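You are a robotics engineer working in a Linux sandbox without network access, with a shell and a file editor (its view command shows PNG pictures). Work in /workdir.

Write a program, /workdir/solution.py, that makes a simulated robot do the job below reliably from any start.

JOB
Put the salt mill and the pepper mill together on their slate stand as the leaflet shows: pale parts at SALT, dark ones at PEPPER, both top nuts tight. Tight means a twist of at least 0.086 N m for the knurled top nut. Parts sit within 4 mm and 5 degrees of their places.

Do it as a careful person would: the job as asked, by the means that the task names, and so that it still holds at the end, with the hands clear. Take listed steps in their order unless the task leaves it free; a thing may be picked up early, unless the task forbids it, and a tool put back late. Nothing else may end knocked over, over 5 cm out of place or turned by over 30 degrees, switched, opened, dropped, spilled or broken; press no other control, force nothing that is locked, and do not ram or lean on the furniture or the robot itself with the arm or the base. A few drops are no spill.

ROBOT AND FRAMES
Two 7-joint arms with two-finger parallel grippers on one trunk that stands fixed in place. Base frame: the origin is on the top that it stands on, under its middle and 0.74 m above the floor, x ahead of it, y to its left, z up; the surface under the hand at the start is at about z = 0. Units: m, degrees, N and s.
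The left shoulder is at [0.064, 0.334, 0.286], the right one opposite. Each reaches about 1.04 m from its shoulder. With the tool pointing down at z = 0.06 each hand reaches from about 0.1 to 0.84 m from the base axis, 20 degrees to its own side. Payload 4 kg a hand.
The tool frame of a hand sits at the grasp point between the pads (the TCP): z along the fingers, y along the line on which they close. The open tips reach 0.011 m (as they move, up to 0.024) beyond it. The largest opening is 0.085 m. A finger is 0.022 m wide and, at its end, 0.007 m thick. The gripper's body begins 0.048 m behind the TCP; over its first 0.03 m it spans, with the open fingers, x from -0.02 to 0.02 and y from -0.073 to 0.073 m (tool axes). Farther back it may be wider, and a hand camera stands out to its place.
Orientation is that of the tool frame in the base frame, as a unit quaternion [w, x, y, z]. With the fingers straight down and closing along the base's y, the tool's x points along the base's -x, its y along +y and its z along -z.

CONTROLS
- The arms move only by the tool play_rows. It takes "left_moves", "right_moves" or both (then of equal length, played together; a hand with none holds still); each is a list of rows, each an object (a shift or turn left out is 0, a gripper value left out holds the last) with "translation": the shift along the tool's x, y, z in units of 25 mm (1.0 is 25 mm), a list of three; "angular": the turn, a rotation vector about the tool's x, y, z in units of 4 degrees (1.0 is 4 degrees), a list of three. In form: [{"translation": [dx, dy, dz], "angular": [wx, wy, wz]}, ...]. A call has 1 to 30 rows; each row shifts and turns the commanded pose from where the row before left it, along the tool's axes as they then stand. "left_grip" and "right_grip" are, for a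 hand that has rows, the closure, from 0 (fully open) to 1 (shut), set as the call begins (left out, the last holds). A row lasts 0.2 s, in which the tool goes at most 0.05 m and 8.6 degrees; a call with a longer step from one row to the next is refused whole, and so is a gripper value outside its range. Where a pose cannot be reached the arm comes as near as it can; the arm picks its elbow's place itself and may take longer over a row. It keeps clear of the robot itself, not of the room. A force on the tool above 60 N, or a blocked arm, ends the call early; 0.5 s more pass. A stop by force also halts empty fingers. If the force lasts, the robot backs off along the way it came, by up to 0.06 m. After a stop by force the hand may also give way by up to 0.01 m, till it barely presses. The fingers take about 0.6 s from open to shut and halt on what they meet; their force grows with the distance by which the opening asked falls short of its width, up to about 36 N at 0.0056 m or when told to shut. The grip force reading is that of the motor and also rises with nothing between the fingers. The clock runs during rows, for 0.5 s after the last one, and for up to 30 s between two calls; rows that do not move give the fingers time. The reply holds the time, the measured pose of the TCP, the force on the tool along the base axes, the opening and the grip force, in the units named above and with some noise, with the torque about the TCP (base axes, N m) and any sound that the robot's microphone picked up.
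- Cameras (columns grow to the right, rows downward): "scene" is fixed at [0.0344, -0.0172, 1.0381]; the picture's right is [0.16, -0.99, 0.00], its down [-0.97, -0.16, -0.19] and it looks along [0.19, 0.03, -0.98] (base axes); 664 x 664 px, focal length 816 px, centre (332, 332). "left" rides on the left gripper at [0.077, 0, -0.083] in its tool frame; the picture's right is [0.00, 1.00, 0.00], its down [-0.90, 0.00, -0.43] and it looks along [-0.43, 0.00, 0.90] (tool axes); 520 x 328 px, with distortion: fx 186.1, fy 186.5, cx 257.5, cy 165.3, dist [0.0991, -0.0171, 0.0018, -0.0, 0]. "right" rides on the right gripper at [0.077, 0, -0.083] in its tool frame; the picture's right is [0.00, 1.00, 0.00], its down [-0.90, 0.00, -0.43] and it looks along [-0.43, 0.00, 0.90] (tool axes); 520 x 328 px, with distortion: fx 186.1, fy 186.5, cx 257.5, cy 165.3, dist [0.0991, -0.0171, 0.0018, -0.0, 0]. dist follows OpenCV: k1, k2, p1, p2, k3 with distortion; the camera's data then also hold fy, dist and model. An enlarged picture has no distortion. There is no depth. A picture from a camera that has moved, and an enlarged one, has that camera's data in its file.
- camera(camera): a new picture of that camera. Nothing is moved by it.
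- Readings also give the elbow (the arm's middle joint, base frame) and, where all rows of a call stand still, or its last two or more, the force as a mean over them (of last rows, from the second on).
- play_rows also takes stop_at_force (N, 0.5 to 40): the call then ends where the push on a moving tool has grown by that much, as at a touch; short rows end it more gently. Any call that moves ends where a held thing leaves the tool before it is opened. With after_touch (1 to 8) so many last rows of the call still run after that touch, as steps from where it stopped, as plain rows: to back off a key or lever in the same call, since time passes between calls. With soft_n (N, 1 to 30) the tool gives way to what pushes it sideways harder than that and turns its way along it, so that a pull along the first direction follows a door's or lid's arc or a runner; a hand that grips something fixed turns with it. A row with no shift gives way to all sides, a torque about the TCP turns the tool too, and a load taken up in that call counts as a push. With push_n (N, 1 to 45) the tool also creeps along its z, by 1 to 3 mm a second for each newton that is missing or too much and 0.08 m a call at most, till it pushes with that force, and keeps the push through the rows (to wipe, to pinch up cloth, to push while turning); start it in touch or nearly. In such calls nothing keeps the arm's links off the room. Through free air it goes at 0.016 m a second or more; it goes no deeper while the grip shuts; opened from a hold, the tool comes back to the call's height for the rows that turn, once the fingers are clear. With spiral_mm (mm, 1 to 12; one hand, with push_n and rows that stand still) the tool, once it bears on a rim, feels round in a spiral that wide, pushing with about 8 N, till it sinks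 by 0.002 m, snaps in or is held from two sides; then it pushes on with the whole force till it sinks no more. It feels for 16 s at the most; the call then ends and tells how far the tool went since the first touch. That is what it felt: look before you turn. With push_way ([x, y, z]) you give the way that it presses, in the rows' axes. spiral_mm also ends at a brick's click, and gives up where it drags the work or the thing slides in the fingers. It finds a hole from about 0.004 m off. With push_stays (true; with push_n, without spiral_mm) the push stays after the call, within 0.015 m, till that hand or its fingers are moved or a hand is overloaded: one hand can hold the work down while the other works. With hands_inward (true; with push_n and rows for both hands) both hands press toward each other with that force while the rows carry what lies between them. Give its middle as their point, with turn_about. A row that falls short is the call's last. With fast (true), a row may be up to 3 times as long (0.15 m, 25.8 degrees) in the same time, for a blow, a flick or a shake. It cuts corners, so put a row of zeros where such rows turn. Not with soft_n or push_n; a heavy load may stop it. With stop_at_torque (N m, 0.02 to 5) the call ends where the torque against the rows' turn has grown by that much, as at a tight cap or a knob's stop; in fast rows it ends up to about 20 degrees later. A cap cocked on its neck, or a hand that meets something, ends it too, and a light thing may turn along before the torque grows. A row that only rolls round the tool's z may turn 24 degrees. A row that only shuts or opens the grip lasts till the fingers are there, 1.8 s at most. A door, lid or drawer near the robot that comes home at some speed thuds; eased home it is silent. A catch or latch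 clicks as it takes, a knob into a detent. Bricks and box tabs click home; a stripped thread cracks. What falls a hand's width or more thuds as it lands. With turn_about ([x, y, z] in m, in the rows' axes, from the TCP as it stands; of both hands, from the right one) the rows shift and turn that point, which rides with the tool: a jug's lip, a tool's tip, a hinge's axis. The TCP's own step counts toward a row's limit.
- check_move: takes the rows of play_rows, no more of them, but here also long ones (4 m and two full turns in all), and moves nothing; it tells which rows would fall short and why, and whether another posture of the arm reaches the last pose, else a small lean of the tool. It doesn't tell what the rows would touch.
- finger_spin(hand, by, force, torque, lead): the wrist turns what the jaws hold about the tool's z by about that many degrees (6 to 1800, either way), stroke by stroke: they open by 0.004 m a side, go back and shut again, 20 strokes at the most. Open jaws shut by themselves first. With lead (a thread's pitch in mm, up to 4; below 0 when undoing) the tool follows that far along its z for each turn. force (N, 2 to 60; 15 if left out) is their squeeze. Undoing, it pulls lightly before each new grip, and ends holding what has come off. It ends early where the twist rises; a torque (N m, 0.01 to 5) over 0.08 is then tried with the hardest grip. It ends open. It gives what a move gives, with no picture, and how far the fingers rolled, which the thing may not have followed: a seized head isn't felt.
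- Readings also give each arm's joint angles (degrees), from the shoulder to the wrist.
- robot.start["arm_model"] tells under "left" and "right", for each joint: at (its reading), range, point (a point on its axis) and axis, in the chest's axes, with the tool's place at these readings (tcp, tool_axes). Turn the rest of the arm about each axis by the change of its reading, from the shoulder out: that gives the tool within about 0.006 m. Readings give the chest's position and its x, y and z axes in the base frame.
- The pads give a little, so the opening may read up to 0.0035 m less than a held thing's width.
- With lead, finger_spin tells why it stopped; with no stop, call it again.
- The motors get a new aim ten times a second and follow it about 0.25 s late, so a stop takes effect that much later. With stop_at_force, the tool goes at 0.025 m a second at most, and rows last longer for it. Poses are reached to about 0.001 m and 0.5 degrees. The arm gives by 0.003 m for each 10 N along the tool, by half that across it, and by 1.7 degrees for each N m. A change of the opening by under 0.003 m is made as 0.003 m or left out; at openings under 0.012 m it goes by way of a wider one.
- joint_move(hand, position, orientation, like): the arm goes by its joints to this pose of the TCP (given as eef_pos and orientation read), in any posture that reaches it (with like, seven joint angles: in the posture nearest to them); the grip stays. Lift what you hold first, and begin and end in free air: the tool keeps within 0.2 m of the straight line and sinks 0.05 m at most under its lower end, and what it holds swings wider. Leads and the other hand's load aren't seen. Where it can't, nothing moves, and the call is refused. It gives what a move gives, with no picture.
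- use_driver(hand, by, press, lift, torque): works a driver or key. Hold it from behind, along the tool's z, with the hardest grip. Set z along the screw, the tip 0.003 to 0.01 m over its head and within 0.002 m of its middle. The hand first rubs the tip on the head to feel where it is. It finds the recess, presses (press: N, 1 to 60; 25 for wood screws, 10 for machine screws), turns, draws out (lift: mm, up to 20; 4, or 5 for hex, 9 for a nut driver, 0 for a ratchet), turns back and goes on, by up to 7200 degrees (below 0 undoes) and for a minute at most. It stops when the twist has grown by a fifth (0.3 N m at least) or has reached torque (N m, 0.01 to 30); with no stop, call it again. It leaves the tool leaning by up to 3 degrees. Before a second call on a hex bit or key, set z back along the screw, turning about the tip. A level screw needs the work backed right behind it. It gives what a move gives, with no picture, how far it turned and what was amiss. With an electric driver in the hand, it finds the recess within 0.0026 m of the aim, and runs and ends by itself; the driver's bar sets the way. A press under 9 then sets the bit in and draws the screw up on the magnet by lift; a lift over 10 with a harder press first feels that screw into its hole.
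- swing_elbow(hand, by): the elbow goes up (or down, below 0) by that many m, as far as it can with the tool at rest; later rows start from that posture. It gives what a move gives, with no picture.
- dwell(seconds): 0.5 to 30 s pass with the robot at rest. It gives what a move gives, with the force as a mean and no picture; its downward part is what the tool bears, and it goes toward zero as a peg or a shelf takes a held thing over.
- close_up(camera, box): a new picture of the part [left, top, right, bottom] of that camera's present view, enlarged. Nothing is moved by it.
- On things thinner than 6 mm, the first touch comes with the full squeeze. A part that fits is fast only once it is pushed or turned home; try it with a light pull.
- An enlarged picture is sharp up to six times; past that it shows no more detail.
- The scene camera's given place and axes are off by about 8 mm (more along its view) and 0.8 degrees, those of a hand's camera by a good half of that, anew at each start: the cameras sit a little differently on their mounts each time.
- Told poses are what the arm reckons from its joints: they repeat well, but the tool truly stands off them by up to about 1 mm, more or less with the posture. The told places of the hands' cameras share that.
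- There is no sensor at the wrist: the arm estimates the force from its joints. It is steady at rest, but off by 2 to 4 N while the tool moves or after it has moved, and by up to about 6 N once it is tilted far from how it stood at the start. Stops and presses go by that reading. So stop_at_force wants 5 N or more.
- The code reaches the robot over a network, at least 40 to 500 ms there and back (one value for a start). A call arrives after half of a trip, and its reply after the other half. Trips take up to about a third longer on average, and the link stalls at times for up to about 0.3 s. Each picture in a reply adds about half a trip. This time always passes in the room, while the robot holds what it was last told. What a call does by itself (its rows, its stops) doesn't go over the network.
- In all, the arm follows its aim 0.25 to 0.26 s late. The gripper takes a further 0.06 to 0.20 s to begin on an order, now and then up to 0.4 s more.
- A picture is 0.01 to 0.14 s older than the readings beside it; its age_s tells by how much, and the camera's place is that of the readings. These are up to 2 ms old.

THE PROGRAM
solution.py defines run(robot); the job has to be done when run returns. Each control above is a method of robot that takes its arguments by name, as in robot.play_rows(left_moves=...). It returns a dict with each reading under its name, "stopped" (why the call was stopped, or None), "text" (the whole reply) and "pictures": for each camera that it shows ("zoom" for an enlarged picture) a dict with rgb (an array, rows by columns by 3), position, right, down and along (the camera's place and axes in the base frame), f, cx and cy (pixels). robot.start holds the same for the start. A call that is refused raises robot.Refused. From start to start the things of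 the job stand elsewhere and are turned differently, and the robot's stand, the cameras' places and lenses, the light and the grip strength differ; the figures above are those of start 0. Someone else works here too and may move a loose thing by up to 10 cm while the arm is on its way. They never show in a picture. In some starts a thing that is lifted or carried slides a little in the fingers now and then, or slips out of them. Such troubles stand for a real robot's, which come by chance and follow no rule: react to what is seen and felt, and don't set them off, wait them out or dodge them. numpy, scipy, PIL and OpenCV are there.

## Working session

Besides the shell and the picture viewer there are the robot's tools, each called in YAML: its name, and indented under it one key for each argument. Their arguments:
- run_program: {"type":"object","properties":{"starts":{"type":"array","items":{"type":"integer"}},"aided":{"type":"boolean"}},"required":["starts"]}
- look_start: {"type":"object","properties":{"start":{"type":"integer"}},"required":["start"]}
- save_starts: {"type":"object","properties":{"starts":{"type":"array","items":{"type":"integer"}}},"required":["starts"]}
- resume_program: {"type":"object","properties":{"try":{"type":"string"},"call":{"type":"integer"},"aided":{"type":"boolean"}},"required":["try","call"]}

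Start 0 reads:
clock: 0.0
left_eef_pos: [0.479, 0.3507, 0.2484]
left_orientation: [0.001, -0.003, 1.0, -0.001]
left_contact_force: [0.0, 0.0, 0.0]
left_ft_torque: [0.0, 0.0, 0.0]
left_opening: 0.0853
left_grip_force: 0.0
left_joint angles: [42.0, 28.7, 67.8, 97.2, -27.8, 73.1, -148.6]
left_elbow: [0.2199, 0.1978, 0.6519]
right_eef_pos: [0.4475, -0.1021, 0.2756]
right_orientation: [0.0, -0.001, 1.0, 0.0]
right_contact_force: [0.0, 0.0, 0.0]
right_ft_torque: [0.0, 0.0, 0.0]
right_opening: 0.0853
right_grip_force: 0.0
right_joint angles: [10.5, 23.6, -29.2, 85.8, 11.7, 73.6, 139.0]
right_elbow: [0.2239, -0.3061, 0.6728]
chest position: [-0.0001, 0.0001, 0.2856]
chest axes: [[1.0, 0.0004, 0.0], [-0.0004, 1.0, 0.0], [0.0, 0.0, 1.0]]
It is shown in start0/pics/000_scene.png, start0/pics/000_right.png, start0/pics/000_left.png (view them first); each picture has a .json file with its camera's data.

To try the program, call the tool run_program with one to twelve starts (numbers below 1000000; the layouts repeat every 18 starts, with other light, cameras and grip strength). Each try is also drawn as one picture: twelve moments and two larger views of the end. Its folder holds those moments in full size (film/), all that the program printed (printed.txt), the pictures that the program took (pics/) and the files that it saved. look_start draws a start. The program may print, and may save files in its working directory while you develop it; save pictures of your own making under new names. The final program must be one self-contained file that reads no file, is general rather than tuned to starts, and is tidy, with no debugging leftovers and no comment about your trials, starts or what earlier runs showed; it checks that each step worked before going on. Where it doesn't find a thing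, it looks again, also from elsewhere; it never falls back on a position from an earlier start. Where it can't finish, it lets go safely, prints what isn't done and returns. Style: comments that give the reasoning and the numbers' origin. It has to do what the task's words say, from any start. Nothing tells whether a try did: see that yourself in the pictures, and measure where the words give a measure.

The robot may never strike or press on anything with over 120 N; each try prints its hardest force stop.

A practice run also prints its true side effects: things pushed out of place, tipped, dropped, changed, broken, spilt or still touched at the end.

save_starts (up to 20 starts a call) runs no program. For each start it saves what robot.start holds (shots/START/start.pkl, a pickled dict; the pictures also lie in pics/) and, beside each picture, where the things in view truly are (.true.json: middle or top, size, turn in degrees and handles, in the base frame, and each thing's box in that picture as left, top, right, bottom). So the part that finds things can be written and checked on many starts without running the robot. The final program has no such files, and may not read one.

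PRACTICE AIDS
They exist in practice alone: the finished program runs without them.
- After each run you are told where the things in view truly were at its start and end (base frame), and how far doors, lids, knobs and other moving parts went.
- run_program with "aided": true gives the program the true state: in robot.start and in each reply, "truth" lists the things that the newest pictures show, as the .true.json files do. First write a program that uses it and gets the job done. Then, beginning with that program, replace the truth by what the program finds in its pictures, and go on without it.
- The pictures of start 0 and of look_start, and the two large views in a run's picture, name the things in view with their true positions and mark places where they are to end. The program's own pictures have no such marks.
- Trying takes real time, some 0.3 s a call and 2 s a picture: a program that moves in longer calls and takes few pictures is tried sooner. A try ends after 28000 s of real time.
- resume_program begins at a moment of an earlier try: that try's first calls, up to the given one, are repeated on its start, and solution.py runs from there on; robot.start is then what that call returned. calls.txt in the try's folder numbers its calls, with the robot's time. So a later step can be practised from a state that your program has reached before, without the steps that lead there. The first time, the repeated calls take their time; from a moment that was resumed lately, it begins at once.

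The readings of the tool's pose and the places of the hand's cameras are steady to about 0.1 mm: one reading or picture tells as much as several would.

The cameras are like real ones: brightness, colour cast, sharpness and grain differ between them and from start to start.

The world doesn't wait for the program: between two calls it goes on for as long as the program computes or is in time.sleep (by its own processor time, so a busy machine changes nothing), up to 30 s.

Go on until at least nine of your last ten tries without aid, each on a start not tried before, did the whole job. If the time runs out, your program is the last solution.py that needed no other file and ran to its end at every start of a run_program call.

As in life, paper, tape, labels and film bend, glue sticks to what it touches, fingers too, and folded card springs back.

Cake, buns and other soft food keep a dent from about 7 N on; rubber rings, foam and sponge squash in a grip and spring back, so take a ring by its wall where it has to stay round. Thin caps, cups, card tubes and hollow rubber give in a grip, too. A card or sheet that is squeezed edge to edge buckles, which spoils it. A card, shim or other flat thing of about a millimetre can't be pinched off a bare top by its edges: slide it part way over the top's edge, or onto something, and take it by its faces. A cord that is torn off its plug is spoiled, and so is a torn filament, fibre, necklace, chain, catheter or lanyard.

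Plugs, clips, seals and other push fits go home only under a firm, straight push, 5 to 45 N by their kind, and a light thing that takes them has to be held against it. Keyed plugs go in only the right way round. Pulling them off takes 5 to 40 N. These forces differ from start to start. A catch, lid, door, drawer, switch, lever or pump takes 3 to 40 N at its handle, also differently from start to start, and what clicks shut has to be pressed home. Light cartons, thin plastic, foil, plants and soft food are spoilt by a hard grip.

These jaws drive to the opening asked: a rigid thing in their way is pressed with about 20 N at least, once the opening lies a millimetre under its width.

```bash
cd /workdir; ls -laR . | head -50; cat start0/pics/*.json; nproc; python3 -V
```

```text
.:
total 16
drwxr-xr-x  4 agent agent 4096 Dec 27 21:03 .
drwxr-xr-x 22 root  root  4096 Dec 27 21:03 ..
drwxr-xr-x  2 agent agent 4096 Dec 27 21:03 pics
drwxr-xr-x  3 agent agent 4096 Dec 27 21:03 start0

./pics:
total 8
drwxr-xr-x 2 agent agent 4096 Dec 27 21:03 .
drwxr-xr-x 4 agent agent 4096 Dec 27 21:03 ..

./start0:
total 12
drwxr-xr-x 3 agent agent 4096 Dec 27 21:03 .
drwxr-xr-x 4 agent agent 4096 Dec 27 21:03 ..
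drwxr-xr-x 2 agent agent 4096 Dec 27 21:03 pics

./start0/pics:
total 1120
drwxr-xr-x 2 agent agent   4096 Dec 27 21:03 .
drwxr-xr-x 3 agent agent   4096 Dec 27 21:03 ..
-rw-r--r-- 1 agent agent    272 Jan  1  1970 000_left.json
-rw-r--r-- 1 agent agent 225597 Jan  1  1970 000_left.png
-rw-r--r-- 1 agent agent    271 Jan  1  1970 000_right.json
-rw-r--r-- 1 agent agent 246227 Jan  1  1970 000_right.png
-rw-r--r-- 1 agent agent    198 Jan  1  1970 000_scene.json
-rw-r--r-- 1 agent agent 647013 Jan  1  1970 000_scene.png
{"position": [0.4017, 0.3496, 0.3317], "right": [-0.0076, 1.0, -0.0018], "down": [0.9021, 0.0076, 0.4315], "along": [0.4315, 0.0017, -0.9022], "f": 186.1, "cx": 257.5, "cy": 165.3, "fy": 186.5, "dist": [0.0991, -0.0171, 0.0018, -0.0, 0], "model": "radial", "age_s": 0.036}{"position": [0.3703, -0.102, 0.3578], "right": [-0.0016, 1.0, 0.0005], "down": [0.9028, 0.0012, 0.4301], "along": [0.4301, 0.0011, -0.9028], "f": 186.1, "cx": 257.5, "cy": 165.3, "fy": 186.5, "dist": [0.0991, -0.0171, 0.0018, -0.0, 0], "model": "radial", "age_s": 0.045}{"position": [0.0344, -0.0172, 1.0381], "right": [0.1615, -0.9869, 0.0], "down": [-0.9682, -0.1584, -0.1939], "along": [0.1913, 0.0313, -0.981], "f": 816.2, "cx": 332.0, "cy": 332.0, "age_s": 0.094}2
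Python 3.13.15
```

View /workdir/start0/pics/000_scene.png

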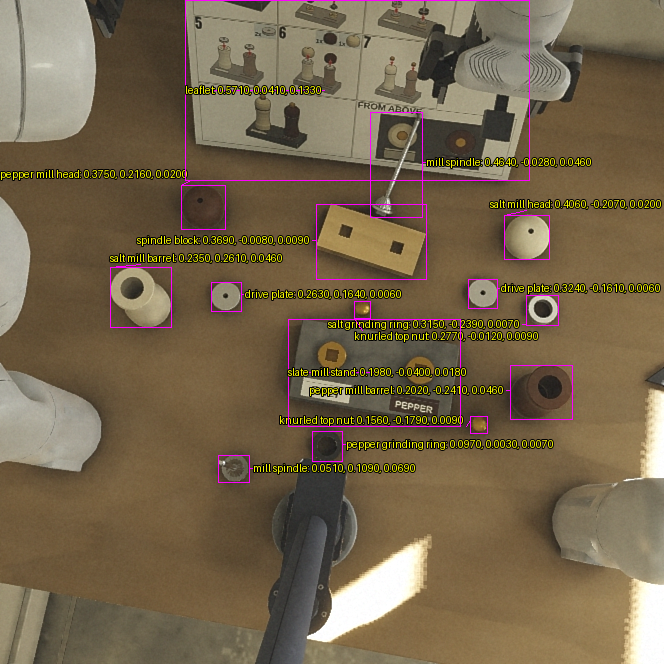

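View /workdir/start0/pics/000_right.png

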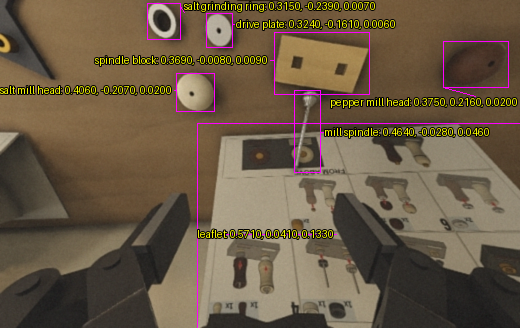

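View /workdir/start0/pics/000_left.png

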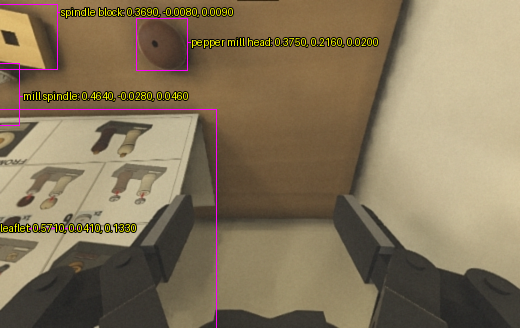

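save_starts:
  starts: [0,1,2,3,4,5,6,7,8,9,10,11,12,13,14,15,16,17]

```text
shots/0: start.pkl, pics/000_scene.true.json, pics/000_right.true.json, pics/000_left.true.json
shots/1: start.pkl, pics/000_scene.true.json, pics/000_right.true.json, pics/000_left.true.json
shots/2: start.pkl, pics/000_scene.true.json, pics/000_right.true.json, pics/000_left.true.json
shots/3: start.pkl, pics/000_scene.true.json, pics/000_right.true.json, pics/000_left.true.json
shots/4: start.pkl, pics/000_scene.true.json, pics/000_right.true.json, pics/000_left.true.json
shots/5: start.pkl, pics/000_scene.true.json, pics/000_right.true.json, pics/000_left.true.json
shots/6: start.pkl, pics/000_scene.true.json, pics/000_right.true.json, pics/000_left.true.json
shots/7: start.pkl, pics/000_scene.true.json, pics/000_right.true.json, pics/000_left.true.json
shots/8: start.pkl, pics/000_scene.true.json, pics/000_right.true.json, pics/000_left.true.json
shots/9: start.pkl, pics/000_scene.true.json, pics/000_right.true.json, pics/000_left.true.json
shots/10: start.pkl, pics/000_scene.true.json, pics/000_right.true.json, pics/000_left.true.json
shots/11: start.pkl, pics/000_scene.true.json, pics/000_right.true.json, pics/000_left.true.json
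shots/12: start.pkl, pics/000_scene.true.json, pics/000_right.true.json, pics/000_left.true.json
shots/13: start.pkl, pics/000_scene.true.json, pics/000_right.true.json, pics/000_left.true.json
shots/14: start.pkl, pics/000_scene.true.json, pics/000_right.true.json, pics/000_left.true.json
shots/15: start.pkl, pics/000_scene.true.json, pics/000_right.true.json, pics/000_left.true.json
shots/16: start.pkl, pics/000_scene.true.json, pics/000_right.true.json, pics/000_left.true.json
shots/17: start.pkl, pics/000_scene.true.json, pics/000_right.true.json, pics/000_left.true.json
```

look_start:
  start: 1

```text
clock: 0.0
left_eef_pos: [0.4376, 0.3223, 0.3313]
left_orientation: [0.0, 0.0, 1.0, 0.0]
left_contact_force: [0.0, 0.0, 0.0]
left_ft_torque: [0.0, 0.0, 0.0]
left_opening: 0.0853
left_grip_force: 0.0
left_joint angles: [-51.3, 26.7, -79.3, 90.0, 26.3, 85.2, 150.9]
left_elbow: [0.1659, 0.4801, 0.6641]
right_eef_pos: [0.3765, -0.0001, 0.3031]
right_orientation: [0.0, 0.0, 1.0, 0.001]
right_contact_force: [0.0, 0.0, 0.0]
right_ft_torque: [0.0, 0.0, 0.0]
right_opening: 0.0853
right_grip_force: 0.1
right_joint angles: [45.5, 20.8, -0.8, 81.4, 0.3, 77.7, 133.7]
right_elbow: [0.1692, -0.2269, 0.6791]
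chest position: [-0.0001, 0.0001, 0.2857]
chest axes: [[1.0, 0.0, 0.0], [0.0, 1.0, 0.0], [0.0, 0.0, 1.0]]
pictures: runs/002_start1/pics/000_scene.png, runs/002_start1/pics/000_right.png, runs/002_start1/pics/000_left.png
```

```bash
cd /workdir; cat shots/0/pics/000_scene.true.json; echo; ls shots/0/pics; python3 -c "
import pickle
d=pickle.load(open('shots/0/start.pkl','rb'))
for k,v in d.items():
    if k=='pictures':
        for c,p in v.items(): print(c,{a:(b if a!='rgb' else b.shape) for a,b in p.items()})
    else: print(k,v)
"; pip list 2>/dev/null; free -g; which gcc g++ cc
```

```text
{"time_s": 0.0, "things": [{"name": "mill spindle", "centre": [0.464, -0.028, 0.046], "size": [0.033, 0.033, 0.138], "yaw": 83.0, "tilt": 58, "foot_top_z": [-0.008, 0.1], "box": [370, 112, 422, 217]}, {"name": "salt grinding ring", "centre": [0.315, -0.239, 0.007], "size": [0.037, 0.035, 0.014], "yaw": -28.0, "tilt": 0, "foot_top_z": [0.0, 0.014], "box": [526, 295, 558, 325]}, {"name": "salt mill barrel", "centre": [0.235, 0.261, 0.046], "size": [0.056, 0.056, 0.091], "yaw": -121.0, "tilt": 0, "foot_top_z": [0.0, 0.091], "box": [110, 267, 171, 327]}, {"name": "drive plate", "centre": [0.263, 0.164, 0.006], "size": [0.037, 0.035, 0.012], "yaw": 172.0, "tilt": 0, "foot_top_z": [0.0, 0.012], "box": [211, 282, 241, 311]}, {"name": "salt mill head", "centre": [0.406, -0.207, 0.02], "size": [0.056, 0.056, 0.039], "yaw": -28.0, "tilt": 0, "foot_top_z": [0.0, 0.039], "box": [504, 215, 549, 259]}, {"name": "mill spindle", "centre": [0.051, 0.109, 0.069], "size": [0.033, 0.033, 0.138], "yaw": 74.0, "tilt": 0, "foot_top_z": [0.0, 0.138], "box": [218, 455, 249, 482]}, {"name": "pepper grinding ring", "centre": [0.097, 0.003, 0.007], "size": [0.037, 0.035, 0.014], "yaw": -3.0, "tilt": 0, "foot_top_z":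 [0.0, 0.014], "box": [312, 431, 342, 461]}, {"name": "pepper mill barrel", "centre": [0.202, -0.241, 0.046], "size": [0.056, 0.056, 0.091], "yaw": 94.0, "tilt": 0, "foot_top_z": [0.0, 0.091], "box": [510, 365, 572, 419]}, {"name": "drive plate", "centre": [0.324, -0.161, 0.006], "size": [0.037, 0.035, 0.012], "yaw": 89.0, "tilt": 0, "foot_top_z": [0.0, 0.012], "box": [468, 279, 497, 308]}, {"name": "pepper mill head", "centre": [0.375, 0.216, 0.02], "size": [0.056, 0.056, 0.039], "yaw": -66.0, "tilt": 0, "foot_top_z": [0.0, 0.039], "box": [181, 185, 225, 229]}, {"name": "knurled top nut", "centre": [0.277, -0.012, 0.009], "size": [0.02, 0.019, 0.017], "yaw": 66.0, "tilt": 0, "foot_top_z": [0.0, 0.017], "box": [354, 301, 370, 318]}, {"name": "knurled top nut", "centre": [0.156, -0.179, 0.009], "size": [0.02, 0.019, 0.017], "yaw": 15.0, "tilt": 0, "foot_top_z": [0.0, 0.017], "box": [470, 416, 487, 433]}, {"name": "leaflet", "centre": [0.571, 0.041, 0.133], "size": [0.42, 0.193, 0.265], "yaw": -87.0, "tilt": 0, "foot_top_z": [0.0, 0.265], "box": [185, 0, 529, 180]}, {"name": "spindle block", "centre": [0.369, -0.008, 0.009], "size": [0.13, 0.06, 0.017], "yaw": -99.0, "tilt": 0, "foot_top_z": [0.0, 0.017], "box": [316, 204, 426, 279]}, {"name": "slate mill stand", "centre": [0.198, -0.04, 0.018], "size": [0.2, 0.1, 0.036], "yaw": -90.0, "tilt": 0, "foot_top_z": [0.0, 0.036], "box": [288, 319, 460, 426]}]}
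000_left.json
000_left.png
000_left.true.json
000_right.json
000_right.png
000_right.true.json
000_scene.json
000_scene.png
000_scene.true.json
stopped None
text clock: 0.0
left_eef_pos: [0.479, 0.3507, 0.2484]
left_orientation: [0.001, -0.003, 1.0, -0.001]
left_contact_force: [0.0, 0.0, 0.0]
left_ft_torque: [0.0, 0.0, 0.0]
left_opening: 0.0853
left_grip_force: 0.0
left_joint angles: [42.0, 28.7, 67.8, 97.2, -27.8, 73.1, -148.6]
left_elbow: [0.2199, 0.1978, 0.6519]
right_eef_pos: [0.4475, -0.1021, 0.2756]
right_orientation: [0.0, -0.001, 1.0, 0.0]
right_contact_force: [0.0, 0.0, 0.0]
right_ft_torque: [0.0, 0.0, 0.0]
right_opening: 0.0853
right_grip_force: 0.0
right_joint angles: [10.5, 23.6, -29.2, 85.8, 11.7, 73.6, 139.0]
right_elbow: [0.2239, -0.3061, 0.6728]
chest position: [-0.0001, 0.0001, 0.2856]
chest axes: [[1.0, 0.0004, 0.0], [-0.0004, 1.0, 0.0], [0.0, 0.0, 1.0]]
clock 0.0
left_eef_pos [0.479, 0.3507, 0.2484]
left_orientation [0.001, -0.003, 1.0, -0.001]
left_contact_force [0.0, 0.0, 0.0]
left_ft_torque [0.0, 0.0, 0.0]
left_opening 0.0853
left_grip_force 0.0
left_joint angles [42.0, 28.7, 67.8, 97.2, -27.8, 73.1, -148.6]
left_elbow [0.2199, 0.1978, 0.6519]
right_eef_pos [0.4475, -0.1021, 0.2756]
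right_orientation [0.0, -0.001, 1.0, 0.0]
right_contact_force [0.0, 0.0, 0.0]
right_ft_torque [0.0, 0.0, 0.0]
right_opening 0.0853
right_grip_force 0.0
right_joint angles [10.5, 23.6, -29.2, 85.8, 11.7, 73.6, 139.0]
right_elbow [0.2239, -0.3061, 0.6728]
chest position [-0.0001, 0.0001, 0.2856]
chest axes [[1.0, 0.0004, 0.0], [-0.0004, 1.0, 0.0], [0.0, 0.0, 1.0]]
scene {'position': array([ 0.0344, -0.0172,  1.0381]), 'right': array([ 0.1615, -0.9869,  0.    ]), 'down': array([-0.9682, -0.1584, -0.1939]), 'along': array([ 0.1913,  0.0313, -0.981 ]), 'f': 816.2, 'cx': 332.0, 'cy': 332.0, 'age_s': 0.094, 'rgb': (664, 664, 3)}
right {'position': array([ 0.3703, -0.102 ,  0.3578]), 'right': array([-1.6e-03,  1.0e+00,  5.0e-04]), 'down': array([0.9028, 0.0012, 0.4301]), 'along': array([ 0.4301,  0.0011, -0.9028]), 'f': 186.1, 'cx': 257.5, 'cy': 165.3, 'fy': 186.5, 'dist': array([ 0.0991, -0.0171,  0.0018, -0.    ,  0.    ]), 'model': 'radial', 'age_s': 0.045, 'rgb': (328, 520, 3)}
left {'position': array([0.4017, 0.3496, 0.3317]), 'right': array([-0.0076,  1.    , -0.0018]), 'down': array([0.9021, 0.0076, 0.4315]), 'along': array([ 0.4315,  0.0017, -0.9022]), 'f': 186.1, 'cx': 257.5, 'cy': 165.3, 'fy': 186.5, 'dist': array([ 0.0991, -0.0171,  0.0018, -0.    ,  0.    ]), 'model': 'radial', 'age_s': 0.036, 'rgb': (328, 520, 3)}
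arm_model {'left': {'at': [41.98, 28.71, 67.81, 97.23, -27.83, 73.1, -148.6], 'range': [[-175.0, 175.0], [-126.0, 126.0], [-175.0, 175.0], [2.0, 145.0], [-175.0, 175.0], [-117.0, 117.0], [-175.0, 175.0]], 'point': [[0.06, 0.33, -0.1283], [0.0636, 0.334, 0.0], [0.143, 0.2711, 0.1845], [0.2204, 0.1983, 0.3662], [0.3922, 0.298, 0.3029], [0.4785, 0.3512, 0.2721], [0.4788, 0.3507, 0.1046]], 'axis': [[0.0, 0.0, -1.0], [0.6689, 0.7434, 0.0], [0.3571, -0.3214, 0.877], [-0.3511, 0.8239, 0.4449], [0.8137, 0.5035, -0.2904], [-0.5267, 0.85, -0.0021], [0.0015, -0.0015, -1.0]], 'slides': [False, False, False, False, False, False, False], 'tcp': [0.479, 0.3505, -0.0374], 'tool_axes': [[-1.0, -0.0067, -0.0014], [-0.0067, 1.0, -0.0016], [0.0015, -0.0015, -1.0]]}, 'right': {'at': [10.53, 23.65, -29.23, 85.8, 11.74, 73.6, 139.02], 'range': [[-175.0, 175.0], [-126.0, 126.0], [-175.0, 175.0], [2.0, 145.0], [-175.0, 175.0], [-117.0, 117.0], [-175.0, 175.0]], 'point': [[0.06, -0.33, -0.1283], [0.061, -0.3353, 0.0], [0.1451, -0.3261, 0.1928], [0.2243, -0.3058, 0.3867], [0.3713, -0.1695, 0.3292], [0.4478, -0.1027, 0.2993], [0.4477, -0.1024, 0.1318]], 'axis': [[0.0, 0.0, 1.0], [-0.1828, 0.9832, 0.0], [-0.3944, -0.0733, -0.916], [-0.5992, 0.7763, 0.1958], [-0.7237, -0.6298, 0.2821], [-0.6564, 0.7545, 0.0006], [0.0002, -0.0007, 1.0]], 'slides': [False, False, False, False, False, False, False], 'tcp': [0.4477, -0.1023, -0.0102], 'tool_axes': [[-1.0, -0.0007, 0.0002], [-0.0007, 1.0, 0.0007], [-0.0002, 0.0007, -1.0]]}}
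               total        used        free      shared  buff/cache   available
Mem:               3           0           3           0           0           3
Swap:              0           0           0which: no gcc in (/usr/local/sbin:/usr/local/bin:/usr/sbin:/usr/bin:/sbin:/bin)
which: no g++ in (/usr/local/sbin:/usr/local/bin:/usr/sbin:/usr/bin:/sbin:/bin)
which: no cc in (/usr/local/sbin:/usr/local/bin:/usr/sbin:/usr/bin:/sbin:/bin)
```

```bash
cd /workdir; mkdir -p v; python3 -c "
from PIL import Image
for k in range(3):
    m=Image.new('RGB',(664*3,664*2))
    for i in range(6):
        m.paste(Image.open(f'shots/{k*6+i}/pics/000_scene.png'),(664*(i%3),664*(i//3)))
    m.save(f'v/m{k}.png')
"
```

```text
(no output)
```

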